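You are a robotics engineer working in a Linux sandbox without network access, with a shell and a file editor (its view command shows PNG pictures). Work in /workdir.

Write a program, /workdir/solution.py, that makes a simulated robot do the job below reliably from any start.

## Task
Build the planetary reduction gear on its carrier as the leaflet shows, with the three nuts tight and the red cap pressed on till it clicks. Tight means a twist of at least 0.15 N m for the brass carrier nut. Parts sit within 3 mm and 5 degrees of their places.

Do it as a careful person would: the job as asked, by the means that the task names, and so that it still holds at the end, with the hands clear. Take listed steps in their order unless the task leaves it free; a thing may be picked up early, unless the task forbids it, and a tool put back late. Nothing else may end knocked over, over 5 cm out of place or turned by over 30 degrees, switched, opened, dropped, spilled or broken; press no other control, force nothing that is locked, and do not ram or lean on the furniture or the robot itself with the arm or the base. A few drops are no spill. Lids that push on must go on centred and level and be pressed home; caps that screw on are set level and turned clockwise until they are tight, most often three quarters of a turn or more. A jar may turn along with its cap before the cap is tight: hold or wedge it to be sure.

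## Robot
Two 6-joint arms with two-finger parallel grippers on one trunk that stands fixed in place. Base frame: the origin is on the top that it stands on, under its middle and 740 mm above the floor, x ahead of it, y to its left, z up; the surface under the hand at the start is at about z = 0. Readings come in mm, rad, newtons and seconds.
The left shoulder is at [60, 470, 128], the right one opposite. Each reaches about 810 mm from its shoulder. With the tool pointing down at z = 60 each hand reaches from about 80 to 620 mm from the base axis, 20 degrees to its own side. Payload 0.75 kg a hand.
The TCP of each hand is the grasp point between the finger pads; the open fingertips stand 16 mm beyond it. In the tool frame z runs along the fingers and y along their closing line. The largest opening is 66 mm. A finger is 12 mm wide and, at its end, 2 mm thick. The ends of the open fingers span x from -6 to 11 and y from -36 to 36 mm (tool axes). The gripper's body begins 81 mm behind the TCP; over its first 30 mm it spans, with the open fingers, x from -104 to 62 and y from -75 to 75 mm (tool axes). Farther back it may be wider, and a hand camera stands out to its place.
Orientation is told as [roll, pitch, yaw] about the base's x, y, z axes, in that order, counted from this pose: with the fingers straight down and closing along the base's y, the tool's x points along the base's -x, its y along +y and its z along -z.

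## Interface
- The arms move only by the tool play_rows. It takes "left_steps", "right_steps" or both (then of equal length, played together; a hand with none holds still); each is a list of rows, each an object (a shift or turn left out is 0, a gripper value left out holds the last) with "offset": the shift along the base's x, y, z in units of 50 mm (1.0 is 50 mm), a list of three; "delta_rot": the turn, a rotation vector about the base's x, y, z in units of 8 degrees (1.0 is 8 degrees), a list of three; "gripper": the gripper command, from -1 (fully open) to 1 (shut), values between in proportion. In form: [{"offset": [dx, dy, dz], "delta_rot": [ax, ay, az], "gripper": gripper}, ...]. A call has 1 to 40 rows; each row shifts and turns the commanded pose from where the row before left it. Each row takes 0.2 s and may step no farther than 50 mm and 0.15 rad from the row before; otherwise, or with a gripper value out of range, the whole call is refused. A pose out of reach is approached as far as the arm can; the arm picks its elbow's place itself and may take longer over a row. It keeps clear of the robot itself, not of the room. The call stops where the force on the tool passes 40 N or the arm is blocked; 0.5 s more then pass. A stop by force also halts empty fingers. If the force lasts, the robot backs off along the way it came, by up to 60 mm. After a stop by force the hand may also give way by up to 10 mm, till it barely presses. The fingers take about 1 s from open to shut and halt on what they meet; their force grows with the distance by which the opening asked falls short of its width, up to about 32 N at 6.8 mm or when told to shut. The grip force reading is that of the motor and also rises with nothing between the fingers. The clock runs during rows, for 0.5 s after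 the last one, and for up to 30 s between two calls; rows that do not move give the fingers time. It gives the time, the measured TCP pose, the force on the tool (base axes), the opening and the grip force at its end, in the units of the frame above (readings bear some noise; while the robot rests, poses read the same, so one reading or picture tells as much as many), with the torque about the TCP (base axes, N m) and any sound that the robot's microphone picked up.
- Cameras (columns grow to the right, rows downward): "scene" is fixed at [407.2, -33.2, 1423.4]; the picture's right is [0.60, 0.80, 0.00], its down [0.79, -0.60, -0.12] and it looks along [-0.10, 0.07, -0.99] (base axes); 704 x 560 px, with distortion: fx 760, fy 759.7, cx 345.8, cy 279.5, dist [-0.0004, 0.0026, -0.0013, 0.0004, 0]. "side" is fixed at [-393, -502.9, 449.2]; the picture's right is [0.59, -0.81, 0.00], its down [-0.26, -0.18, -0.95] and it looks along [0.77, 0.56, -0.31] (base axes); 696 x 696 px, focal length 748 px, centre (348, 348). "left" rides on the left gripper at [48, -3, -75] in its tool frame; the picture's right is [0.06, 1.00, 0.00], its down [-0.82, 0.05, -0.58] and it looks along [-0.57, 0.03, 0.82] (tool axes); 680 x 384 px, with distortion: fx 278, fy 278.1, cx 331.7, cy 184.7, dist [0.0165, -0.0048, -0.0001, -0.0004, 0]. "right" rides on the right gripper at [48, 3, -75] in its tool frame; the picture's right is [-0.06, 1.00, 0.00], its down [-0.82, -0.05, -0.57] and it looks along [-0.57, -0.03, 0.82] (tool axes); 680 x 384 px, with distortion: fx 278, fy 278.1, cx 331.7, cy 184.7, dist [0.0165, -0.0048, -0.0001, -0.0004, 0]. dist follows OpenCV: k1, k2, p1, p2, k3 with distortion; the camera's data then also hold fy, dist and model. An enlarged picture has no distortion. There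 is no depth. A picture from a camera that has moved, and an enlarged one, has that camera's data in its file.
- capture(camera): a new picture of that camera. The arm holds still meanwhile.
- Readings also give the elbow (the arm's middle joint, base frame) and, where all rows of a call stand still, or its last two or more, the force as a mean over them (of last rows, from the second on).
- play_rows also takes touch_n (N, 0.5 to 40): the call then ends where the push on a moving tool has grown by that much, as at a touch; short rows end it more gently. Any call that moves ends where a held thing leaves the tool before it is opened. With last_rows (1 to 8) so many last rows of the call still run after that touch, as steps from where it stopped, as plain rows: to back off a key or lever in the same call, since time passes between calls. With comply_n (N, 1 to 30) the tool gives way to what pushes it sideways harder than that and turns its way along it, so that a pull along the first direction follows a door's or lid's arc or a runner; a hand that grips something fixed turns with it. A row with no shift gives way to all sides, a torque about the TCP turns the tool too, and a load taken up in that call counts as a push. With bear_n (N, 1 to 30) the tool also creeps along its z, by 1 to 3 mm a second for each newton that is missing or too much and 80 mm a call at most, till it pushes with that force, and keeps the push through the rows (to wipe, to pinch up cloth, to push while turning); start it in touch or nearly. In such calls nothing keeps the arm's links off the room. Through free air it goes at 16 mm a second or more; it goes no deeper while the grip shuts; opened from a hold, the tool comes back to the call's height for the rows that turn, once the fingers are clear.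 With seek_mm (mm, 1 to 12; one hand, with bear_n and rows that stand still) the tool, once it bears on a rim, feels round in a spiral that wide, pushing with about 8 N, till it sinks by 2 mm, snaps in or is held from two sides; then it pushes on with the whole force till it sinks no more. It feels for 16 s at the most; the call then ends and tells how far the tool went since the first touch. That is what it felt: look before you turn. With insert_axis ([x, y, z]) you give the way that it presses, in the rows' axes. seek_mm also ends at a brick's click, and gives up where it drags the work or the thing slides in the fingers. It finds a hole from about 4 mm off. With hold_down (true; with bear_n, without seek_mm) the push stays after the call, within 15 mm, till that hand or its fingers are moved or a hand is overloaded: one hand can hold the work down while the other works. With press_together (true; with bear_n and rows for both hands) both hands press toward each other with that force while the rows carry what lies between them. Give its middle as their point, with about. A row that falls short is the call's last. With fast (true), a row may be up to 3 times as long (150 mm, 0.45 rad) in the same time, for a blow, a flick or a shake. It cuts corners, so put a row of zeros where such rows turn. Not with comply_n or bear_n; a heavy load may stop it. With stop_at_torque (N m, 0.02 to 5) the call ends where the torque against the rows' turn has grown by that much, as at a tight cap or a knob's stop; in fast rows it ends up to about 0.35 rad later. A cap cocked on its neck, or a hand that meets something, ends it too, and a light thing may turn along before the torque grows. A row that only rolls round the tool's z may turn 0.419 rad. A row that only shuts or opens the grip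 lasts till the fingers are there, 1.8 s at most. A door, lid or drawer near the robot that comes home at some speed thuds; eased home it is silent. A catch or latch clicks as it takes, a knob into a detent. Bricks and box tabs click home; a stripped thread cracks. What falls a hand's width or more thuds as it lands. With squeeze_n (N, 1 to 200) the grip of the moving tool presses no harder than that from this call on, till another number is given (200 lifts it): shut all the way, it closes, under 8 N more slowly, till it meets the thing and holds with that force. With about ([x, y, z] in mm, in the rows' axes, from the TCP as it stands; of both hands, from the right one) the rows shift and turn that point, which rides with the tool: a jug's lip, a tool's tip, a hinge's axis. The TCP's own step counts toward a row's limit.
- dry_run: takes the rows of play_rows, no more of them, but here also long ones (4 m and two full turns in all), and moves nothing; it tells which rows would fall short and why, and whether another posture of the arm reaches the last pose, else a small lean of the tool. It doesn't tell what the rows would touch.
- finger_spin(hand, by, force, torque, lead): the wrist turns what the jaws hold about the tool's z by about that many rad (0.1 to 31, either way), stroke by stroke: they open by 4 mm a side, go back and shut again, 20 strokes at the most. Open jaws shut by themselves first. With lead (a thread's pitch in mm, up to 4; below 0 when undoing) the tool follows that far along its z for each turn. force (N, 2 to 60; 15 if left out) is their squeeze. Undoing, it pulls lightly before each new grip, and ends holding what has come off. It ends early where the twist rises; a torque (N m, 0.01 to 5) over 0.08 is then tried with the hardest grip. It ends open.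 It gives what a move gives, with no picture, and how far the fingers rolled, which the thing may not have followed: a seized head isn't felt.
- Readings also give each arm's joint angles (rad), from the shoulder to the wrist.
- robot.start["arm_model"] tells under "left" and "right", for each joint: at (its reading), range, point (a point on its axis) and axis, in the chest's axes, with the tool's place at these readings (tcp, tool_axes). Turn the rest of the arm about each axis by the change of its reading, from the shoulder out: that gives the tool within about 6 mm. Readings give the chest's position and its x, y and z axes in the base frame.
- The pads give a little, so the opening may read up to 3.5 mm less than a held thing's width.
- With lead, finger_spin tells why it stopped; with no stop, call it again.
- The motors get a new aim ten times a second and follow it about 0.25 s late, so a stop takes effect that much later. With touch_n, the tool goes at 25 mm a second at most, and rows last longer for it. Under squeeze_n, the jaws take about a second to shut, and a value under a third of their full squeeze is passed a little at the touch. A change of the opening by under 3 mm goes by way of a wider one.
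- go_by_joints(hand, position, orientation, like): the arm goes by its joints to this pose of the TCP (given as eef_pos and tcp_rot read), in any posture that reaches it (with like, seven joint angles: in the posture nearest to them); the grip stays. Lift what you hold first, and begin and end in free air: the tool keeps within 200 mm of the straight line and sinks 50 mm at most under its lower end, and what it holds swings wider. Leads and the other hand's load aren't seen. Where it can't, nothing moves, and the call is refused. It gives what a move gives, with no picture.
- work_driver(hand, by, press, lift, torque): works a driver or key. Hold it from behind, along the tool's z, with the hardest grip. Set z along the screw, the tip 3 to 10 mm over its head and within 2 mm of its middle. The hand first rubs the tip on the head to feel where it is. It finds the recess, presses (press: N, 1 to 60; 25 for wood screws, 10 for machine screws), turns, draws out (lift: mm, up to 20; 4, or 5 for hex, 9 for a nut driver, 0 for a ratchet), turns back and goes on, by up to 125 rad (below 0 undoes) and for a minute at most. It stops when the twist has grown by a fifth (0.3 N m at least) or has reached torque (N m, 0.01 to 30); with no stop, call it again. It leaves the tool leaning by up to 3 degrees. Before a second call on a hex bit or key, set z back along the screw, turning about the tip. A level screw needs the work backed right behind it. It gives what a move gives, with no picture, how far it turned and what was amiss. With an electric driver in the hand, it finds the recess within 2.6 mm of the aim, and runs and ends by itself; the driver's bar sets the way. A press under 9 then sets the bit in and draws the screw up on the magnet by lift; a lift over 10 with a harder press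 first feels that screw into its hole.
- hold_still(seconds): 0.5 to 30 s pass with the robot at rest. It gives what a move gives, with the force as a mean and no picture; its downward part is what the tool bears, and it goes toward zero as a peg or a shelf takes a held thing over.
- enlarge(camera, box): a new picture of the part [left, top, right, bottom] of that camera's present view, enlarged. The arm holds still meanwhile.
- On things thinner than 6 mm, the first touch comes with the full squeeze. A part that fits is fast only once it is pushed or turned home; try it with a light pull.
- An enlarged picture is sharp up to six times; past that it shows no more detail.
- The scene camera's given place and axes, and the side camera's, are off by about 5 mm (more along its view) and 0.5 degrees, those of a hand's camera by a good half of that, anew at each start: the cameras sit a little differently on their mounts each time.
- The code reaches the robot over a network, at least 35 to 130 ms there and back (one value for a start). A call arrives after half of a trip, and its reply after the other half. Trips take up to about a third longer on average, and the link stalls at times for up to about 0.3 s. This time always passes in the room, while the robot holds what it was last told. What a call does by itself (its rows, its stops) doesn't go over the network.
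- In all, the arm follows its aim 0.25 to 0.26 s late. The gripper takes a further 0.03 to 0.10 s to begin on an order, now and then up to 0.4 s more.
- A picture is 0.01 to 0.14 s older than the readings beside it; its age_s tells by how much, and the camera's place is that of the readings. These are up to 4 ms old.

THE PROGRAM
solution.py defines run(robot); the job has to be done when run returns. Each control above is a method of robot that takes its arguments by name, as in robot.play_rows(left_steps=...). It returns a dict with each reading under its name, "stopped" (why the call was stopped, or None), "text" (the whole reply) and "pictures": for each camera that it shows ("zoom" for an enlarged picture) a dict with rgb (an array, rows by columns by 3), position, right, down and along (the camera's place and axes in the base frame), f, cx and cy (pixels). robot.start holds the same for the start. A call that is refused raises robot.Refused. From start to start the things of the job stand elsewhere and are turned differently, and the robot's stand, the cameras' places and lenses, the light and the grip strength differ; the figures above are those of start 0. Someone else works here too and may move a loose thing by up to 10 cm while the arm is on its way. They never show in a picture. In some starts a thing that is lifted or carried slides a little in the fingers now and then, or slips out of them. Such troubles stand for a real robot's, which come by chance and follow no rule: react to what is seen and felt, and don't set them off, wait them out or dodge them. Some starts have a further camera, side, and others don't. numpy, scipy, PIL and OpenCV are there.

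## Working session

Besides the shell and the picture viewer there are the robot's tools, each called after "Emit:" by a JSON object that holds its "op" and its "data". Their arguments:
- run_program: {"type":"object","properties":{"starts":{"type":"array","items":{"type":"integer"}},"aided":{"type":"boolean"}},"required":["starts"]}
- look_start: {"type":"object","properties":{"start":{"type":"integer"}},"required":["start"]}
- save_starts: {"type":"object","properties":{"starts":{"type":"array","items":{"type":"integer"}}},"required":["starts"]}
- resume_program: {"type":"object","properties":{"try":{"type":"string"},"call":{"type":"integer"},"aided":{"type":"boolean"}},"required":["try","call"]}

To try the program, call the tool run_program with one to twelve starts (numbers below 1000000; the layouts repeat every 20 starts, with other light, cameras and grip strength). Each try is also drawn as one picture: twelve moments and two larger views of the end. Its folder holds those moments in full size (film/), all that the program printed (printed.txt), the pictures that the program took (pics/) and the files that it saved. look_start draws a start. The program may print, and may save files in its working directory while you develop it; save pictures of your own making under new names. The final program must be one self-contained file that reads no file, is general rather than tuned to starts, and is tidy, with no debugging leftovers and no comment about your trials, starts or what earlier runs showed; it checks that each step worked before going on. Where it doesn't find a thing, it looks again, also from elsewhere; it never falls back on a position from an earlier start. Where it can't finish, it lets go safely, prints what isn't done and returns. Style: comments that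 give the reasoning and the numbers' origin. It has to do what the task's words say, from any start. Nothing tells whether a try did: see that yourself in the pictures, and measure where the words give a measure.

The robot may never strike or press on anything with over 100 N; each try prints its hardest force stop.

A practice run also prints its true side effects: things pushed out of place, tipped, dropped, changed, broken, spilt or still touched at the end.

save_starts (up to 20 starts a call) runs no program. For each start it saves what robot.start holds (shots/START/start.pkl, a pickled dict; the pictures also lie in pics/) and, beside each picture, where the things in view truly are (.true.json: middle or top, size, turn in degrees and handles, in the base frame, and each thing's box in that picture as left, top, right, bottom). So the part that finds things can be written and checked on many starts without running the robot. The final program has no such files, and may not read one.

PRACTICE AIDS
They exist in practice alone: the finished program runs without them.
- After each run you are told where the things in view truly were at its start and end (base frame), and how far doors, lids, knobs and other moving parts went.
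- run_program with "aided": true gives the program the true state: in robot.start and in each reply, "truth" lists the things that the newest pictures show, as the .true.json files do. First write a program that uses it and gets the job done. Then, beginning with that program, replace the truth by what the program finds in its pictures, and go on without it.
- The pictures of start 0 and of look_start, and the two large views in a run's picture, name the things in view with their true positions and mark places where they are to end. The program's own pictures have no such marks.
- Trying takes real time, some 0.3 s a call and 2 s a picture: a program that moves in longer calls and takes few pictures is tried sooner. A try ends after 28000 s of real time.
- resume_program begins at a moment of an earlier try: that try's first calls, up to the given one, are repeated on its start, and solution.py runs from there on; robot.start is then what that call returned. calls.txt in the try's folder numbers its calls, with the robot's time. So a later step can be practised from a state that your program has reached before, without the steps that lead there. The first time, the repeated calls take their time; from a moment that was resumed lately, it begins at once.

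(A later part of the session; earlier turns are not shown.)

```bash
cd /workdir; ls -la . src tools runs /tmp/*.py; cat src/a_base.py
```

```text
-rw-r--r--  1 agent agent  944 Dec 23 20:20 /tmp/c1.py
-rw-r--r--  1 agent agent 1445 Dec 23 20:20 /tmp/c2.py
-rw-r--r--  1 agent agent 1368 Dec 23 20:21 /tmp/c3.py
-rw-r--r--  1 agent agent 1970 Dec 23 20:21 /tmp/c4.py
-rw-r--r--  1 agent agent 3554 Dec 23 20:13 /tmp/exp.py
-rw-r--r--  1 agent agent  566 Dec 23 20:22 /tmp/f1.py
-rw-r--r--  1 agent agent 1633 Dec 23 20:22 /tmp/f2.py
-rw-r--r--  1 agent agent 1024 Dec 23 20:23 /tmp/m1.py

.:
total 48
drwxr-xr-x  9 agent agent 4096 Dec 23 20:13 .
drwxr-xr-x 22 root  root  4096 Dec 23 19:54 ..
drwxr-xr-x  2 agent agent 4096 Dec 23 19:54 pics
drwxr-xr-x 13 agent agent 4096 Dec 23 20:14 runs
drwxr-xr-x 22 agent agent 4096 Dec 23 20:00 shots
-rw-r--r--  1 agent agent 4552 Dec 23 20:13 solution.py
drwxr-xr-x  2 agent agent 4096 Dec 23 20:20 src
drwxr-xr-x  3 agent agent 4096 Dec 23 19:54 start0
drwxr-xr-x  2 agent agent 4096 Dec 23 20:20 tools
drwxr-xr-x  2 agent agent 4096 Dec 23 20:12 view

runs:
total 52
drwxr-xr-x 13 agent agent 4096 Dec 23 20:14 .
drwxr-xr-x  9 agent agent 4096 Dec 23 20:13 ..
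drwxr-xr-x  4 agent agent 4096 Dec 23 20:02 002_start4
drwxr-xr-x  4 agent agent 4096 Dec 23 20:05 003_start0
drwxr-xr-x  4 agent agent 4096 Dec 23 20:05 003_start1
drwxr-xr-x  4 agent agent 4096 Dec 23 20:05 003_start2
drwxr-xr-x  4 agent agent 4096 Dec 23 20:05 003_start3
drwxr-xr-x  4 agent agent 4096 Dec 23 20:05 003_start5
drwxr-xr-x  4 agent agent 4096 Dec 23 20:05 003_start6
drwxr-xr-x  4 agent agent 4096 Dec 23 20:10 004_start24
drwxr-xr-x  4 agent agent 4096 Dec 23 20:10 004_start4
drwxr-xr-x  4 agent agent 4096 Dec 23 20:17 005_start24
drwxr-xr-x  4 agent agent 4096 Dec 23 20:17 005_start4

src:
total 28
drwxr-xr-x 2 agent agent  4096 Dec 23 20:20 .
drwxr-xr-x 9 agent agent  4096 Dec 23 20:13 ..
-rw-r--r-- 1 agent agent  1530 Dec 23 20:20 a_base.py
-rw-r--r-- 1 agent agent 11907 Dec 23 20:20 b_vision.py
-rw-r--r-- 1 agent agent   998 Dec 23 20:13 dev.py

tools:
total 32
drwxr-xr-x 2 agent agent 4096 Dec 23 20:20 .
drwxr-xr-x 9 agent agent 4096 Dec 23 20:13 ..
-rw-r--r-- 1 agent agent 1108 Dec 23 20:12 kin.py
-rw-r--r-- 1 agent agent  672 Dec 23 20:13 lg.py
-rw-r--r-- 1 agent agent  750 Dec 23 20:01 mont.py
-rw-r--r-- 1 agent agent  454 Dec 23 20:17 show.py
-rw-r--r-- 1 agent agent 4404 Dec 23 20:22 vz.py
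import cv2
import numpy as np
from scipy.spatial.transform import Rotation

cv2.setNumThreads(1)
X, Y, Z = np.eye(3)
DEG = np.pi / 180


# --------------------------------------------------------------------------------------------
# Poses: 4 x 4 matrices, mm and rad
# --------------------------------------------------------------------------------------------

def turn(vector):
    return cv2.Rodrigues(np.asarray(vector, float))[0]


def turn_vector(R):
    return Rotation.from_matrix(R).as_rotvec()


def pose(p=(0, 0, 0), R=None):
    T = np.eye(4)
    T[:3, 3] = p
    if R is not None:
        T[:3, :3] = R
    return T


def inv(T):
    return pose(-T[:3, :3].T @ T[:3, 3], T[:3, :3].T)


def apply(T, points):
    return np.asarray(points, float) @ T[:3, :3].T + T[:3, 3]


def nudged(T, step):
    """T shifted and turned by six numbers in its own axes."""
    return T @ pose(step[:3], turn(step[3:]))


def step_between(A, B):
    D = inv(A) @ B
    return np.r_[D[:3, 3], turn_vector(D[:3, :3])]


def unit(v):
    return np.asarray(v, float) / max(np.linalg.norm(v), 1e-9)


def wrap(a, period=2 * np.pi):
    return (a + period / 2) % period - period / 2


def polar(radius, angle, z=0.0):
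    return np.array([radius * np.cos(angle), radius * np.sin(angle), z])


def heading(v):
    return float(np.arctan2(v[1], v[0]))


def align(a, b):
    """The smallest turn that takes direction a to direction b."""
    axis = np.cross(a, b)
    return turn(unit(axis) * np.arctan2(np.linalg.norm(axis), np.dot(a, b)))
```

```bash
cd /workdir; cat src/b_vision.py; cat src/dev.py
```

```text
# --------------------------------------------------------------------------------------------
# Seeing: edge models of known things are fitted to the sharp edges of a picture. Bare metal
# mirrors whatever is round it, so its outline is trusted and its shade is not.
# --------------------------------------------------------------------------------------------

class Shape:
    """The edges that a thing shows, and the upright cylinders with which it hides others."""

    def __init__(self):
        self.points, self.along, self.length = np.zeros((0, 3)), np.zeros((0, 3)), np.zeros(0)
        self.rods, self.solids = [], []

    def _add(self, points, along, length):
        self.points = np.vstack([self.points, points])
        self.along = np.vstack([self.along, along])
        self.length = np.r_[self.length, np.full(len(points), length)]
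        return self

    def ring(self, r, z, at=(0, 0), weight=1.0):
        n = int(np.clip(4 * r, 28, 150))
        a = (np.arange(n) + 0.5) * 2 * np.pi / n
        return self._add(np.c_[at[0] + r * np.cos(a), at[1] + r * np.sin(a), np.full(n, z)],
                         np.c_[-np.sin(a), np.cos(a), np.zeros(n)], weight * 2 * np.pi * r / n)

    def line(self, a, b, spacing=1.5, weight=1.0):
        a, b = np.array(a, float), np.array(b, float)
        n = max(1, round(np.linalg.norm(b - a) / spacing))
        return self._add(a + np.outer((np.arange(n) + 0.5) / n, b - a), np.tile(unit(b - a), (n, 1)),
                         weight * np.linalg.norm(b - a) / n)

    def loop(self, corners, spacing=1.5, weight=1.0):
        for a, b in zip(corners, np.roll(corners, -1, axis=0)):
            self.line(a, b, spacing, weight)
        return self

    def rod(self, r, z0, z1, at=(0, 0)):
        """The two sides of a cylinder's outline, which depend on where it is seen from."""
        self.rods.append((at[0], at[1], r, z0, z1))
        return self

    def solid(self, r, z0, z1, at=(0, 0), holes=()):
        self.solids.append((at[0], at[1], r, z0, z1, holes))
        return self

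    def hides(self, points, eye):
        """Which points are hidden from the eye (both in this shape's axes)."""
        ray = eye - points
        rise = np.where(np.abs(ray[:, 2]) < 1e-6, 1e-6, ray[:, 2])
        flat = np.maximum((ray[:, :2] ** 2).sum(1), 1e-9)
        hidden = np.zeros(len(points), bool)
        skin = 0.06  # an edge must not be hidden by the face that it lies on
        for x, y, r, z0, z1, holes in self.solids:
            ta, tb = (z0 + skin - points[:, 2]) / rise, (z1 - skin - points[:, 2]) / rise
            t0, t1 = np.maximum(np.minimum(ta, tb), 0), np.minimum(np.maximum(ta, tb), 1)
            off = points[:, :2] - (x, y)
            t = np.clip(-(off * ray[:, :2]).sum(1) / flat, t0, np.maximum(t0, t1))
            hit = (t1 > t0) & (((off + t[:, None] * ray[:, :2]) ** 2).sum(1) < (r - skin) ** 2)
            for hx, hy, hr in holes:
                off = points[:, :2] - (hx, hy)
                ends = [((off + s[:, None] * ray[:, :2]) ** 2).sum(1) for s in (t0, t1)]
                hit &= np.maximum(*ends) > (hr + skin) ** 2
            hidden |= hit
        return hidden

    def edges(self, eye):
        """Points, directions and lengths of the edges seen from the eye."""
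        points, along, length = [self.points], [self.along], [self.length]
        for x, y, r, z0, z1 in self.rods:
            off = eye[:2] - (x, y)
            if np.hypot(*off) > r:
                n = max(2, round((z1 - z0) / 1.2))
                z = z0 + (np.arange(n) + 0.5) * (z1 - z0) / n
                for side in (-1, 1):
                    foot = polar(r, heading(off) + side * np.arccos(r / np.hypot(*off))) + (x, y, 0)
                    points.append(foot + np.outer(z, Z))
                    along.append(np.tile(Z, (n, 1)))
                    length.append(np.full(n, (z1 - z0) / n))
        points, along, length = np.vstack(points), np.vstack(along), np.concatenate(length)
        seen = ~self.hides(points, eye)
        return points[seen], along[seen], length[seen]


class View:
    """A picture without distortion, with the strength and direction of its edges."""
    BINS = 8

    def __init__(self, picture):
        self.rgb = picture['rgb']
        self.f, self.centre = float(picture['f']), np.array([picture['cx'], picture['cy']], float)
        if 'dist' in picture:
            K = np.array([[self.f, 0, self.centre[0]], [0, picture['fy'], self.centre[1]], [0, 0, 1]])
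            pinhole = np.array([[self.f, 0, self.centre[0]], [0, self.f, self.centre[1]], [0, 0, 1]])
            self.rgb = cv2.undistort(self.rgb, K, np.asarray(picture['dist'], float), None, pinhole)
        axes = np.array([picture['right'], picture['down'], picture['along']], float).T
        self.read = pose(picture['position'], Rotation.from_matrix(axes).as_matrix())
        self.size = np.array(self.rgb.shape[1::-1])
        self.blind = np.zeros(self.rgb.shape[:2], np.uint8)  # where the fingers are
        self.hiders = []                                     # (shape, pose in the camera's axes)
        # The root evens out the grain between dark and bright places.
        smooth = cv2.GaussianBlur(np.sqrt(self.rgb.astype(np.float32) + 8), (0, 0), 0.8)
        gx, gy = (cv2.Scharr(smooth, cv2.CV_32F, *d, scale=1 / 32) for d in ((1, 0), (0, 1)))
        self.tensor = np.dstack([(gx * gx).sum(2), (gx * gy).sum(2), (gy * gy).sum(2)])
        self.floor = 14 * float(np.median((self.tensor[::4, ::4, 0] + self.tensor[::4, ::4, 2]))) + 0.004
        self._maps = {}

    def project(self, points):
        return self.centre + self.f * points[..., :2] / np.maximum(points[..., 2:], 1e-3)

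    def ray(self, pixel):
        return np.r_[(np.asarray(pixel, float) - self.centre) / self.f, 1.0]

    def outline(self, shape, T, others=()):
        """The edges of shape at T (camera's axes) that this picture should show."""
        eye = inv(T)[:3, 3]
        points, along, length = shape.edges(eye)
        P, D = apply(T, points), along @ T[:3, :3].T
        uv = self.project(P)
        keep = (P[:, 2] > 20) & (uv > 3).all(1) & (uv < self.size - 4).all(1)
        keep[keep] = self.blind[uv[keep, 1].astype(int), uv[keep, 0].astype(int)] == 0
        for other, where in (*self.hiders, *others):
            if other is not shape and keep.any():
                back = inv(where)
                keep[keep] = ~other.hides(apply(back, P[keep]), back[:3, 3])
        points, P, D, uv, length = points[keep], P[keep], D[keep], uv[keep], length[keep]
        tangent = self.f * (D[:, :2] - P[:, :2] * D[:, 2:] / P[:, 2:]) / P[:, 2:]
        scale = np.maximum(np.linalg.norm(tangent, axis=1), 1e-6)
        normal = np.c_[-tangent[:, 1], tangent[:, 0]] / scale[:, None]
        return points, P, uv, normal, length * scale

    def crossings(self, uv, normal, reach):
        """Along each normal: where edges of that direction cross it, and how clear each is."""
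        s = np.arange(-np.ceil(reach) - 1, np.ceil(reach) + 1.1, 1.0, dtype=np.float32)
        at = (uv[:, None, :] + s[None, :, None] * normal[:, None, :]).astype(np.float32)
        t = cv2.remap(self.tensor, at[..., 0], at[..., 1], cv2.INTER_LINEAR)
        nx, ny = normal[:, :1], normal[:, 1:]
        power = np.maximum(t[..., 0] * nx * nx + 2 * t[..., 1] * nx * ny + t[..., 2] * ny * ny, 0)
        g = np.sqrt(power)
        before, mid, after = g[:, :-2], g[:, 1:-1], g[:, 2:]
        peak = (mid >= before) & (mid > after)
        shift = 0.5 * (before - after) / np.minimum(before - 2 * mid + after, -1e-9)
        square = (power / (t[..., 0] + t[..., 2] + 1e-9))[:, 1:-1] ** 4
        clear = np.where(peak, square * mid ** 2 / (mid ** 2 + self.floor), 0)
        return s[1:-1] + np.where(peak, shift, 0), clear

    def direction_maps(self, slack):
        """Per direction: how clear an edge of that direction lies within slack pixels."""
        if slack not in self._maps:
            a, b, c = cv2.split(self.tensor)
            power = a + c
            g = np.sqrt(power)
            sharp = np.clip(3 * (g - cv2.blur(g, (7, 7))) / (g + 1e-6), 0, 1)  # not soft shadows
            clear = sharp * power / (power + self.floor)
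            cos2, sin2 = (a - c) / (power + 1e-9), 2 * b / (power + 1e-9)
            kernel = np.ones((2 * slack + 1,) * 2, np.uint8)
            maps = []
            for k in range(self.BINS):
                angle = 2 * np.pi * k / self.BINS
                fits = np.clip((cos2 * np.float32(np.cos(angle)) + sin2 * np.float32(np.sin(angle)) - 0.6) / 0.3, 0, 1)
                maps.append(cv2.blur(cv2.dilate(clear * fits, kernel), (3, 3)))
            self._maps[slack] = np.array(maps)
        return self._maps[slack]

    def slide(self, shape, T, reach, slack=2, others=(), most=160):
        """Slides the outline over the picture: the scores and the shifts (pixels) that gave them."""
        _, _, uv, normal, length = self.outline(shape, T, others)
        if len(uv) < 8:
            return np.zeros(1), np.zeros((1, 2))
        marks = np.searchsorted(np.cumsum(length), (np.arange(most) + 0.5) * length.sum() / most)
        uv, normal = uv[marks], normal[marks]
        k = np.round(np.arctan2(normal[:, 1], normal[:, 0]) * self.BINS / np.pi).astype(int) % self.BINS
        steps = np.arange(-(reach // slack), reach // slack + 1, dtype=int) * slack
        u = np.clip(np.round(uv[:, :1]).astype(int) + steps, 0, self.size[0] - 1)
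        v = np.clip(np.round(uv[:, 1:]).astype(int) + steps, 0, self.size[1] - 1)
        score = self.direction_maps(slack)[k[:, None, None], v[:, :, None], u[:, None, :]].mean(0)
        return score.ravel(), np.dstack(np.meshgrid(steps, steps)).reshape(-1, 2)

    def fit(self, shape, T, spread, reach=8.0, others=(), expected=None, noise=0.7):
        """Moves T till the outline lies on the picture's edges.

        spread says how far (three mm, three rad, in the shape's axes) T may be from expected. The
        pull of each edge fades with its distance, over a range that narrows from reach to a pixel.
        """
        expected = T if expected is None else expected
        belief = np.diag(1 / np.asarray(spread, float) ** 2)
        found = Fit(T, 0.0, 0.0, np.linalg.inv(belief))
        ranges = [reach]
        while ranges[-1] > 1.0:
            ranges.append(max(ranges[-1] / 2, 1.0))
        for width in ranges + [1.0]:
            points, P, uv, normal, length = self.outline(shape, T, others)
            if len(uv) < 8:
                return found
            offsets, clear = self.crossings(uv, normal, 2.5 * width)
            push = self.f * np.c_[normal, -(normal * P[:, :2]).sum(1) / P[:, 2]] / P[:, 2:] @ T[:3, :3]
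            J = np.c_[push, np.cross(points, push)]
            count = length / 12  # errors along an edge are alike over about 12 pixels
            strayed, step = step_between(expected, T), np.zeros(6)
            for _ in range(4):
                pull = clear * np.exp(-0.5 * ((offsets - (J @ step)[:, None]) / width) ** 2)
                total = pull.sum(1)
                target = (pull * offsets).sum(1) / (total + 1e-9)
                weight = count * total / (total + 0.25) / max(noise, 0.5 * width) ** 2
                information = J.T @ (weight[:, None] * J) + belief
                step = np.linalg.solve(information, J.T @ (weight * target) - belief @ strayed)
            T = nudged(T, step)
        match = (clear * np.exp(-0.5 * ((offsets - (J @ step)[:, None]) / 1.2) ** 2)).max(1)
        return Fit(T, float(match @ length / length.sum()), float(length.sum()), np.linalg.inv(information))


class Fit:
    """A fitted pose, the share of the outline that was found, its length (pixels) and the pose's covariance."""

    def __init__(self, T, score, length, covariance):
        self.T, self.score, self.length, self.covariance = T, score, length, covariance


# ---- development only ----
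import pickle as _pk, time as _tm
class _Rec:
    """Wraps the robot and records every call, with pictures."""
    def __init__(s, robot):
        s._r = robot; s.start = robot.start; s.Refused = robot.Refused; s.n = 0; s.tag = ''
        s.f = open('log.pkl', 'wb'); s._put('start', {}, robot.start)
    def _put(s, name, kw, r):
        d = {a: b for a, b in r.items() if a != 'pictures'}
        d['pictures'] = {c: {a: (b if a != 'rgb' else cv2.imencode('.jpg', b[..., ::-1], [cv2.IMWRITE_JPEG_QUALITY, 97, cv2.IMWRITE_JPEG_SAMPLING_FACTOR, cv2.IMWRITE_JPEG_SAMPLING_FACTOR_444])[1]) for a, b in p.items()} for c, p in r.get('pictures', {}).items()}
        _pk.dump({'n': s.n, 'call': name, 'kw': kw, 'r': d, 'tag': s.tag, 'wall': _tm.time(), 'cpu': _tm.process_time()}, s.f); s.f.flush()
    def __getattr__(s, name):
        fn = getattr(s._r, name)
        def call(**kw):
            r = fn(**kw); s.n += 1; s._put(name, kw, r); return r
        return call
```

```bash
cd /workdir; for f in tools/*.py /tmp/c1.py /tmp/f2.py /tmp/exp.py; do echo "#### $f"; cat $f; done
```

```text
#### tools/kin.py
import numpy as np
from scipy.spatial.transform import Rotation as Ro
J=[0,1,3,4,5,6]
R0=np.diag([-1.,1,-1])
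def rv(w): return Ro.from_rotvec(w).as_matrix()
class Kin:
    def __init__(s,start,side):
        m=start['arm_model'][side]; c=np.array(start['chest position'])
        s.q0=np.array(m['at'])[J]; s.pt=np.array(m['point'])[J]+c; a=np.array(m['axis'])[J]; s.ax=a/np.linalg.norm(a,axis=1)[:,None]
        s.p0=np.array(m['tcp'])+c; s.R0=Ro.from_matrix(np.array(m['tool_axes']).T).as_matrix()
    def fk(s,q):
        R=np.eye(3);t=np.zeros(3);A=[];P=[]
        for i in range(6):
            A.append(R@s.ax[i]);P.append(R@s.pt[i]+t)
            Q=rv(s.ax[i]*(q[i]-s.q0[i])); t=t+R@(s.pt[i]-Q@s.pt[i]); R=R@Q
        p=R@s.p0+t; A=np.array(A);P=np.array(P)
        return p,R@s.R0,np.vstack([np.cross(A,p-P).T,A.T])
    def ik(s,p,R,q):
        q=np.array(q,float)
        for k in range(30):
            a,B,Jm=s.fk(q); e=np.r_[p-a,Ro.from_matrix(R@B.T).as_rotvec()]
            d=np.linalg.solve(Jm,e); q+=d*min(1,0.3/max(abs(d).max(),1e-9))
            if abs(d).max()<1e-7:break
        return q
#### tools/lg.py
import pickle,cv2,numpy as np
def load(run,decode=True):
    out=[]
    with open(f'/workdir/runs/{run}/log.pkl','rb') as f:
        while True:
            try: d=pickle.load(f)
            except (EOFError,pickle.UnpicklingError): break
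            out.append(d)
    last={}
    for d in out:
        if 'left_eef_pos' in d['r']: last=d['r']
        d['state']=last
    return out
def pic(d,name=None):
    ps=d['r']['pictures']
    p=dict(ps[name] if name else next(iter(ps.values())))
    p['rgb']=np.ascontiguousarray(cv2.imdecode(p['rgb'],1)[...,::-1]); return p
def pics(L): return [d for d in L[1:] if d['r'].get('pictures') and d['call'] in('capture','enlarge')]
#### tools/mont.py
import sys
from PIL import Image, ImageDraw
def mont(files,out,cols,scale=1.0,labels=None):
    ims=[Image.open(f).convert('RGB') if isinstance(f,str) else Image.fromarray(f) for f in files]
    w=int(max(i.width for i in ims)*scale);h=int(max(i.height for i in ims)*scale)
    rows=(len(ims)+cols-1)//cols
    M=Image.new('RGB',(w*cols,h*rows))
    for k,i in enumerate(ims):
        i=i.resize((int(i.width*scale),int(i.height*scale)),Image.LANCZOS)
        d=ImageDraw.Draw(i); d.text((3,3),labels[k] if labels else (files[k][-24:] if isinstance(files[k],str) else str(k)),fill=(255,255,0))
        M.paste(i,((k%cols)*w,(k//cols)*h))
    M.save(out)
if __name__=='__main__':
    mont(sys.argv[4:],sys.argv[1],int(sys.argv[2]),float(sys.argv[3]))
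#### tools/show.py
import sys; sys.path.insert(0,'/workdir/tools')
from lg import *; from mont import mont
run,cols,scale=sys.argv[1],int(sys.argv[2]),float(sys.argv[3])
P=pics(load(run)); idx=[]
for a in sys.argv[4:]:
    if ':' in a: i,j=a.split(':'); idx+=list(range(len(P)))[int(i or 0):int(j or len(P))]
    else: idx.append(int(a))
mont([pic(P[i])['rgb'] for i in idx],'/workdir/view/a.png',cols,scale,[f"{i} n{P[i]['n']} {P[i]['tag']}" for i in idx]); print(len(P))
#### tools/vz.py
import sys; sys.path.insert(0,'/workdir/tools')
import numpy as np, cv2
from lg import *; from mont import mont
np.set_printoptions(precision=2,suppress=True,linewidth=200)
def draw(view,items,scale=2,img=None):
    img=cv2.resize(view.rgb,None,fx=scale,fy=scale,interpolation=cv2.INTER_CUBIC) if img is None else img
    cols=[(0,255,0),(255,0,255),(0,255,255),(255,80,80),(255,255,0),(80,120,255)]
    for k,(shape,T) in enumerate(items):
        _,_,uv,n,_=view.outline(shape,T)
        for p in uv: cv2.circle(img,tuple(np.round(((p+0.5)*scale-0.5)*16).astype(int)),14,cols[k%6],-1,cv2.LINE_AA,4)
    return img
def match(v,S,T,w=0.8):
    _,_,uv,n,l=v.outline(S,T)
    if len(uv)<5: return 0,1e-6
    o,c=v.crossings(uv,n,3*w)
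    return (c*np.exp(-.5*(o/w)**2)).max(1)@l, l.sum()
def scan(build,D,key,vs,Ts,span,n=13,w=0.9):
    xs=D[key]+np.linspace(-span,span,n); sc=[]
    for x in xs:
        S=build({**D,key:x}); m=np.array([match(v,S,T,w) for v,T in zip(vs,Ts)]).sum(0); sc.append(m[0]/m[1])
    sc=np.array(sc); k=sc.argmax()
    if 0<k<n-1: return xs[k]+(xs[1]-xs[0])*0.5*(sc[k-1]-sc[k+1])/(sc[k-1]-2*sc[k]+sc[k+1])
    return xs[k]
def bundle(build,D,keys,vs,Ts,spread,iters=6,width=1.2):
    """joint Gauss-Newton over dims and poses, by numeric normal displacement"""
    from scipy.spatial import cKDTree
    D=dict(D); Ts=list(Ts); E=list(Ts)
    for it in range(iters):
        S=build(D); Sk=[build({**D,k:D[k]+0.01}) for k in keys]
        A=np.eye(len(keys))*1.0; b=np.zeros(len(keys)); keep=[]
        for v,T,E0 in zip(vs,Ts,E):
            pts,P,uv,n,l=v.outline(S,T)
            o,c=v.crossings(uv,n,3*width); pull=c*np.exp(-.5*(o/width)**2); tot=pull.sum(1); tg=(pull*o).sum(1)/(tot+1e-9); w=l/12*tot/(tot+.25)/.5
            push=v.f*np.c_[n,-(n*P[:,:2]).sum(1)/P[:,2]]/P[:,2:]@T[:3,:3]; J=np.c_[push,np.cross(pts,push)]
            eye=inv(T)[:3,3]; K=[]
            def allpts(s):
                so=s.solids; s.solids=[]; p=s.edges(eye)[0]; s.solids=so; return p
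            p0=allpts(S); idx=cKDTree(p0).query(pts)[1]
            for s in Sk:
                p1=allpts(s)
                K.append((((p1-p0)[idx]*push).sum(1)/0.01) if len(p1)==len(p0) else np.zeros(len(pts)))
            K=np.array(K).T; B=np.diag(1/np.array(spread,float)**2)
            H=J.T@(w[:,None]*J)+B; G=J.T@(w[:,None]*K); g=J.T@(w*tg)-B@step_between(E0,T); Hi=np.linalg.inv(H)
            A+=K.T@(w[:,None]*K)-G.T@Hi@G; b+=K.T@(w*tg)-G.T@Hi@g; keep.append((Hi,G,g))
        d=np.linalg.solve(A,b)*1.3
        for k,x in zip(keys,d): D[k]+=x
        Ts=[nudged(T,Hi@(g-G@d)) for T,(Hi,G,g) in zip(Ts,keep)]
    return D,Ts
def show(D): return ' '.join(f'{k}={v:.2f}' for k,v in D.items())
def shifted(view,T,d):
    T=T.copy(); T[:2,3]+=d*T[2,3]/view.f; return T
def gn(scene,x,sig,iters=(6,4,3,2,1.5,1,1,1),x0=None):
    """generic: scene(x)->[(view,shape,T)], shapes keep their point order"""
    from scipy.spatial import cKDTree
    x=np.array(x,float); sig=np.array(sig,float); x0=x.copy() if x0 is None else x0
    def allp(v,s,T):
        so=s.solids; s.solids=[]; p=s.edges(inv(T)[:3,3])[0]; s.solids=so; return p,v.project(apply(T,p))
    for w in iters:
        sc=scene(x); base=[]; ms=[]
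        for v,s,T in sc:
            pts,P,uv,n,l=v.outline(s,T)
            if len(pts)<3: base.append(None); continue
            o,c=v.crossings(uv,n,3*w); pull=c*np.exp(-.5*(o/w)**2); tot=pull.sum(1); ms.append(pull.max(1)@l/l.sum())
            p0,u0=allp(v,s,T); base.append((cKDTree(p0).query(pts)[1],u0,n,(pull*o).sum(1)/(tot+1e-9),l/12*tot/(tot+.25)/max(.7,w/2)**2))
        cols=[]
        for k in range(len(x)):
            y=x.copy(); h=sig[k]*1e-3; y[k]+=h; col=[]
            for (v,s,T),b in zip(scene(y),base):
                if b is None: continue
                u1=allp(v,s,T)[1]; col.append(((u1-b[1])[b[0]]*b[2]).sum(1)/h if len(u1)==len(b[1]) else np.zeros(len(b[0])))
            cols.append(np.concatenate(col))
        Jm=np.array(cols).T; tg=np.concatenate([b[3] for b in base if b]); wt=np.concatenate([b[4] for b in base if b])
        for rep in range(1):
            H=Jm.T@(wt[:,None]*Jm)+np.diag(1/sig**2); x=x+np.linalg.solve(H,Jm.T@(wt*tg)-(x-x0)/sig**2)*(1.2 if w>1 else 1)
    return x,np.array(ms),np.sqrt(np.diag(np.linalg.inv(H)))
def tcp(st,h): return pose(st[h+'_eef_pos'],Rotation.from_euler('xyz',st[h+'_tcp_rot']).as_matrix()@np.diag([-1.,1,-1]))
#### /tmp/c1.py
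exec(open('/workdir/src/a_base.py').read()+open('/workdir/src/b_vision.py').read()+open('/workdir/tools/vz.py').read())
D=dict(R=66,RH=6.6,RC=40.5,RS=7.1,HS=50,CS=1,RP=7.5,HP=21,RT=4,HT=45,CT=.8,TD=9,B=59,ZB=-13,RB=52,RK=4.4,RC2=40.5)
def carrier(D):
    s=Shape(); g=type('o',(),D)
    s.ring(g.R,0).ring(g.R,-g.TD,weight=.3).solid(g.R,-g.TD,0)
    s.rod(g.RS,0,g.HS-g.CS).ring(g.RS-g.CS,g.HS).ring(g.RS,g.HS-g.CS).solid(g.RS,0,g.HS-g.CS)
    for k in range(3):
        s.ring(g.RH,0,polar(g.RC,k*120*DEG))
        a=polar(g.RC2,(60+k*120)*DEG)
        s.rod(g.RP,0,g.HP,a).ring(g.RP,g.HP,a).solid(g.RP,0,g.HP,a)
        s.rod(g.RT,g.HP,g.HT-g.CT,a).ring(g.RT-g.CT,g.HT,a).solid(g.RT,g.HP,g.HT-g.CT,a)
    s.loop([[g.B*a,g.B*b,g.ZB] for a,b in((1,1),(-1,1),(-1,-1),(1,-1))],3)
    for a,b in((1,1),(-1,1),(-1,-1),(1,-1)): s.ring(g.RK,g.ZB,(a*g.RB,b*g.RB))
    return s
def shifted(view,T,d):
    T=T.copy(); T[:2,3]+=d*T[2,3]/view.f; return T
#### /tmp/f2.py
exec(open('/tmp/c1.py').read())
import pickle
names='xb xc y0 t xa sxa sya sxc syc'.split()
F0=[7.5,-2.4,-0.1,1.4,7.5,0.25,0.35,-0.25,0.08]
def fingers(F,w):
    xb,xc,y0,t,xa,sxa,sya,sxc,syc=F; s=Shape()
    for sg in(-1,1):
        y=w/2+y0
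        A=np.array([xa,sg*(y+t),16]);B=np.array([xb,sg*y,16]);C=np.array([xc,sg*y,16])
        def ln(a,b,n): 
            s._add(a+np.outer((np.arange(n)+.5)/n,b-a),np.tile(unit(b-a),(n,1)),np.linalg.norm(b-a)/n)
        ln(A,B,3); ln(B,C,14); ln(A,A+25*np.array([sxa,sg*sya,-1]),30); ln(C,C+25*np.array([sxc,sg*syc,-1]),30)
    return s
obs=[];Ms=[]
for run in('4','24'):
    L=load('005_start'+run); P=pics(L)
    for h,ids in(('left',(0,1,2,25,26,27,28,29)),('right',(5,6,7,41,42,43,44,45))):
        Ms.append(inv(tcp(P[ids[0]]['state'],h))@View(pic(P[ids[0]])).read)
        for i in ids: obs.append((len(Ms)-1,View(pic(P[i])),P[i]['state'][h+'_grip_width']))
print([m[:3,3] for m in Ms])
def scene(x):
    return [(v,fingers(x[:9],w),inv(nudged(Ms[k],x[9+6*k:15+6*k]))) for k,v,w in obs]
x=np.r_[F0,np.zeros(24)]
for k in range(4):
    v,w=[(v,w) for j,v,w in obs if j==k][0]; S=fingers(F0,w); T=inv(Ms[k]); sc,sh=v.slide(S,T,20,1); T=shifted(v,T,sh[sc.argmax()])
    T=v.fit(S,T,[3,3,3,.005,.005,.005],4).T
    x[9+6*k:15+6*k]=step_between(Ms[k],inv(T))
x0=np.r_[F0,np.zeros(24)]
sig=np.r_[[2,2,1,1,2,.2,.2,.2,.2],([2.]*3+[.005]*3)*4]
x,ms,sd=gn(scene,x,sig,(12,12,8,8,6,4,3,2,1.5,1,1,1),x0)
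print(dict(zip(names,np.round(x[:9],3))),sd[:9]); print(x[9:].reshape(4,6)*[1,1,1,57,57,57]); print(ms)
sc=scene(x)
mont([draw(sc[i][0],[sc[i][1:]]) for i in(0,2,11,26)],'view/a.png',2,0.6)
#### /tmp/exp.py
import numpy as np, cv2
from scipy.spatial.transform import Rotation as Ro
R0=np.diag([-1.,1,-1])
def run(robot):
    robot=_Rec(robot); s=robot.start
    cmd={}
    SH={'left':np.array([60,470.]),'right':np.array([60,-470.])}
    def go(h,p,R,g=None):
        P,Q=cmd[h]
        d=np.array(p)-P; w=(R*Q.inv()).as_rotvec()
        n=int(max(1,np.ceil(np.linalg.norm(d)/45),np.ceil(np.linalg.norm(w)/0.145)))
        rows=[{'offset':list(d/n/50),'delta_rot':list(w/n/np.radians(8))}]*n+[{'offset':[0,0,0]}]*2
        if g is not None: rows=[dict(r,gripper=g) for r in rows]
        r=robot.play_rows(**{h+'_steps':rows}); cmd[h]=(np.array(p,float),R)
        if r['stopped']: print(r['stopped'])
    def zoom(h,X,size,tag):
        # picture round world point X
        robot.tag=tag
        st=last[0]
        p,R=cmd[h]; T=R.as_matrix()@R0
        sg=1 if h=='left' else -1
        C=p+T@np.array([48,-3*sg,-75]); ax=np.array([[0.06*sg,1,0],[-0.82,0.05*sg,-0.575],[-0.572,0.03*sg,0.82]])@T.T
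        d=ax@(np.array(X)-C); u=331.7+278*d[0]/d[2]; v=184.7+278*d[1]/d[2]
        hh=min(max(278*size/d[2]/2,32),191); ww=hh*680/384
        u=np.clip(u,ww,680-ww); v=np.clip(v,hh,384-hh)
        robot.enlarge(camera=h,box=[float(u-ww),float(v-hh),float(u+ww),float(v+hh)])
    last=[None]
    for h,p in(('left',[350,400,240]),('right',[330,-330,240])):
        r=robot.go_by_joints(hand=h,position=p,orientation=[0,0,0]); cmd[h]=(np.array(p,float),Ro.identity())
    print(r['text'][:600])
    for h in('left','right'):
        for g in(-1,0,1):
            go(h,cmd[h][0],cmd[h][1],g); robot.play_rows(**{h+'_steps':[{'gripper':g}]*3})
            robot.tag=f'finger {h} {g}'
            robot.capture(camera=h)
            if g>-1: robot.enlarge(camera=h,box=[250,90,420,186])
        go(h,cmd[h][0],cmd[h][1],-1)
    def view(h,X,dist,yaw,tilt,size,tag,off=0):
        # camera looks at X from dist; tilt: angle of the tool about its y (positive: camera more vertical)
        R=Ro.from_euler('z',yaw,degrees=True)*Ro.from_euler('y',tilt,degrees=True)
        T=R.as_matrix()@R0
        a=np.radians(24+off); d=np.array([-np.sin(a),0,np.cos(a)])
        p=np.array(X)-T@(np.array([48,0,-75])+dist*d)
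        go(h,p,R); zoom(h,X,size,tag)
    C=[250,75,40]
    for yaw,tilt,dist in[(-60,0,220),(-60,20,200),(-60,-20,220),(-20,0,200),(20,0,200),(60,0,220),(60,15,260),(0,15,300),(-60,0,320),(-100,0,200),(-140,0,200),(-140,20,260),(-90,-25,260),(-30,-25,280),(-60,0,170)]:
        view('left',C,dist,yaw,tilt,170,f'carrier {yaw} {tilt} {dist}')
    for name,X,sz in[('planet',[239,198,20],70),('sun',[420,125,30],80),('thrust',[420,35,23],70),('cage',[288,310,20],50),('annulus',[401,236,22],170)]:
        for yaw,tilt in[(-50,15),(-30,-15)]:
            view('left',X,230 if sz>100 else 160,yaw,tilt,sz,name)
    go('left',[350,400,240],Ro.identity())
    for name,X,sz in[('cover',[403,-85,28],140),('washer',[295,-113,23],60),('socket',[227,-113,23],60),('pin',[358,-252,30],80),('cap',[420,-255,20],70),('nut',[150,-230,10],90),('nut2',[480,-280,10],90)]:
        for yaw,tilt in[(50,15),(30,-20)]:
            view('right',X,200 if sz>100 else 170,yaw,tilt,sz,name)
    go('right',[300,-50,200],Ro.from_euler('z',60,degrees=True)*Ro.from_euler('y',-25,degrees=True),0)
    for yaw in (-90,-60,-30,0):
        go('left',[300,170,170],Ro.from_euler('z',-90,degrees=True)*Ro.from_euler('y',-45,degrees=True)) if yaw==-90 else None
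        go('right',[300,-50,200],Ro.from_euler('z',150+yaw,degrees=True),0)
        zoom('left',[300,-50,220],140,'other')
```

View /workdir/start0/pics/000_scene.png

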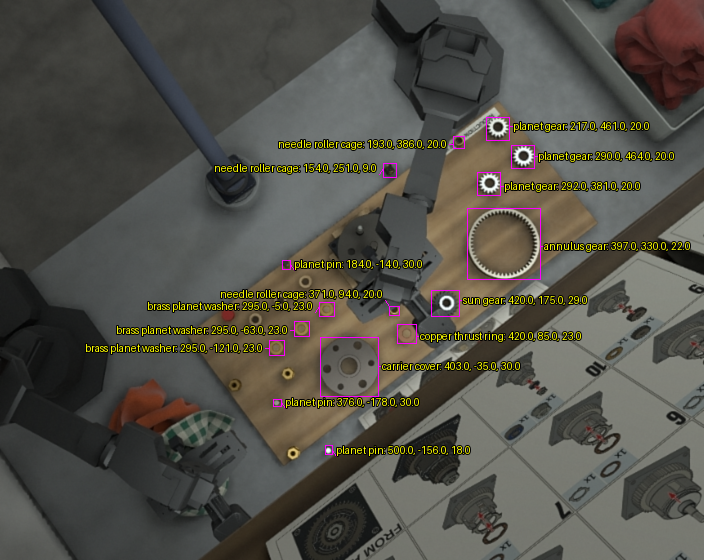

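```bash
cd /workdir; python tools/show.py 005_start4 3 0.8 25:37; cat /tmp/c4.py; cat /tmp/c2.py
```

```text
53
exec(open('/tmp/c1.py').read())
import pickle
from kin import Kin,J,R0
from scipy.optimize import least_squares
D,Ts=pickle.load(open('/tmp/car.pkl','rb')); small=pickle.load(open('/tmp/small.pkl','rb'))
def tcp(st,h): return pose(st[h+'_eef_pos'],Rotation.from_euler('xyz',st[h+'_tcp_rot']).as_matrix()@R0)
for r,run in enumerate(('4','24')):
    L=load('005_start'+run); P=pics(L); K=Kin(L[0]['r'],'left')
    Ms=[inv(tcp(d['state'],'left'))@View(pic(d)).read for d in P[10:25]]
    M=pose(np.mean([m[:3,3] for m in Ms],0),Rotation.from_matrix([m[:3,:3] for m in Ms]).mean().as_matrix())
    np.set_printoptions(precision=4); print(M[:3]); np.set_printoptions(precision=2)
    obs=[]
    for d,T in zip(P[10:25],Ts[15*r:]):
        A=View(pic(d)).read@inv(M); obs.append((K.ik(A[:3,3],A[:3,:3],np.array(d['state']['left_joint angles'])[J]),T))
    for rd,T,q,qc in small[run][:2]+small[run][4::6]:
        A=rd@inv(M); obs.append((K.ik(A[:3,3],A[:3,:3],q),T))
    def model(x,q):
        p,R,Jm=K.fk(q)
        # gravity torque of a point mass at the wrist and one in the gripper
        g=Jm[2]-np.cross(Jm[3:].T,R[:,2]*110)[:,2]
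        dq=x[:6]+x[15:21]*(-g/400)+x[21:27]*(q-obs[0][0])
        p,R,_=K.fk(q+dq); return nudged(pose(p,R)@M,x[6:12])
    for name,s1,s2 in(('off',1e-5,1e-5),('off+sag',.05,1e-5),('off+gain',1e-5,.05),('all',.05,.05)):
        sig=np.r_[[.1]*6,[3]*3,[.006]*3,[20]*3,[s1]*6,[s2]*6]
        def res(x,pr=True):
            out=[step_between(pose(np.array([250,75,38])+x[12:15]),model(x,q)@T)/[.3,.3,.3,.002,.002,.002] for q,T in obs]
            return np.r_[np.ravel(out),x/sig] if pr else np.array(out)*[.3,.3,.3,.002/DEG,.002/DEG,.002/DEG]
        x=least_squares(res,np.zeros(27),x_scale=sig).x
        print(name,'rms',res(x,False).std(0),'\n   off deg',x[:6]/DEG,'mount',x[6:9],x[9:12]/DEG,'car',x[12:15],'\n   sag',x[15:21]/DEG,'gain%',x[21:]*100)
        if name=='off+sag' and r==0: print(np.c_[res(x,False),[q for q,T in obs]])
exec(open('/tmp/c1.py').read())
import pickle
D.update(HT=43,HS=49.5,HP=19.5,ZB=-18,TD=10,RP=7.1)
vs=[];Ts=[]
S=carrier(D)
for run in('005_start4','005_start24'):
  L=load(run); P=pics(L)
  for i in range(10,25):
    v=View(pic(P[i])); T=inv(v.read)@pose([250,75,38])
    g=cv2.GaussianBlur(v.rgb,(0,0),3).max(2); m=(g<48).astype(np.uint8); n,lab=cv2.connectedComponents(m)
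    ids=[k for k in set(lab[-1]) if k>0]; v.blind=cv2.dilate(np.isin(lab,ids).astype(np.uint8),np.ones((13,13)))
    best=None
    for yaw in(-.08,-.04,0,.04,.08):
        T0=T@pose(R=turn(Z*yaw)); sc,sh=v.slide(S,T0,90,3); k=sc.argmax()
        f=v.fit(S,shifted(v,T0,sh[k]),[10,10,10,.1,.1,.1],8)
        if best is None or f.score>best.score: best=f
    vs.append(v);Ts.append(best.T)
sp=[10,10,10,.1,.1,.1]
for k,s in(('HT',3),('HS',2),('HP',3),('ZB',5),('TD',3)): D[k]=scan(carrier,D,k,vs,Ts,s)
print(show(D))
Ts=[v.fit(carrier(D),T,sp,4).T for v,T in zip(vs,Ts)]
keys=[k for k in D if k!='RC']
D,Ts=bundle(carrier,D,keys,vs,Ts,sp,8,1.5); print(show(D))
D,Ts=bundle(carrier,D,keys,vs,Ts,sp,8,0.9); print(show(D))
S=carrier(D)
fs=[v.fit(S,T,sp,2) for v,T in zip(vs,Ts)]
for v,f in zip(vs,fs): 
    s=step_between(pose([250,75,38]),v.read@f.T); print(round(f.score,2),s[:3],s[3:]/DEG,np.sqrt(np.diag(f.covariance))*[1,1,1,57,57,57])
pickle.dump((D,[f.T for f in fs]),open('/tmp/car.pkl','wb'))
mont([draw(vs[i],[(S,fs[i].T)]) for i in(2,12,15,28)],'view/a.png',2,0.7)
```

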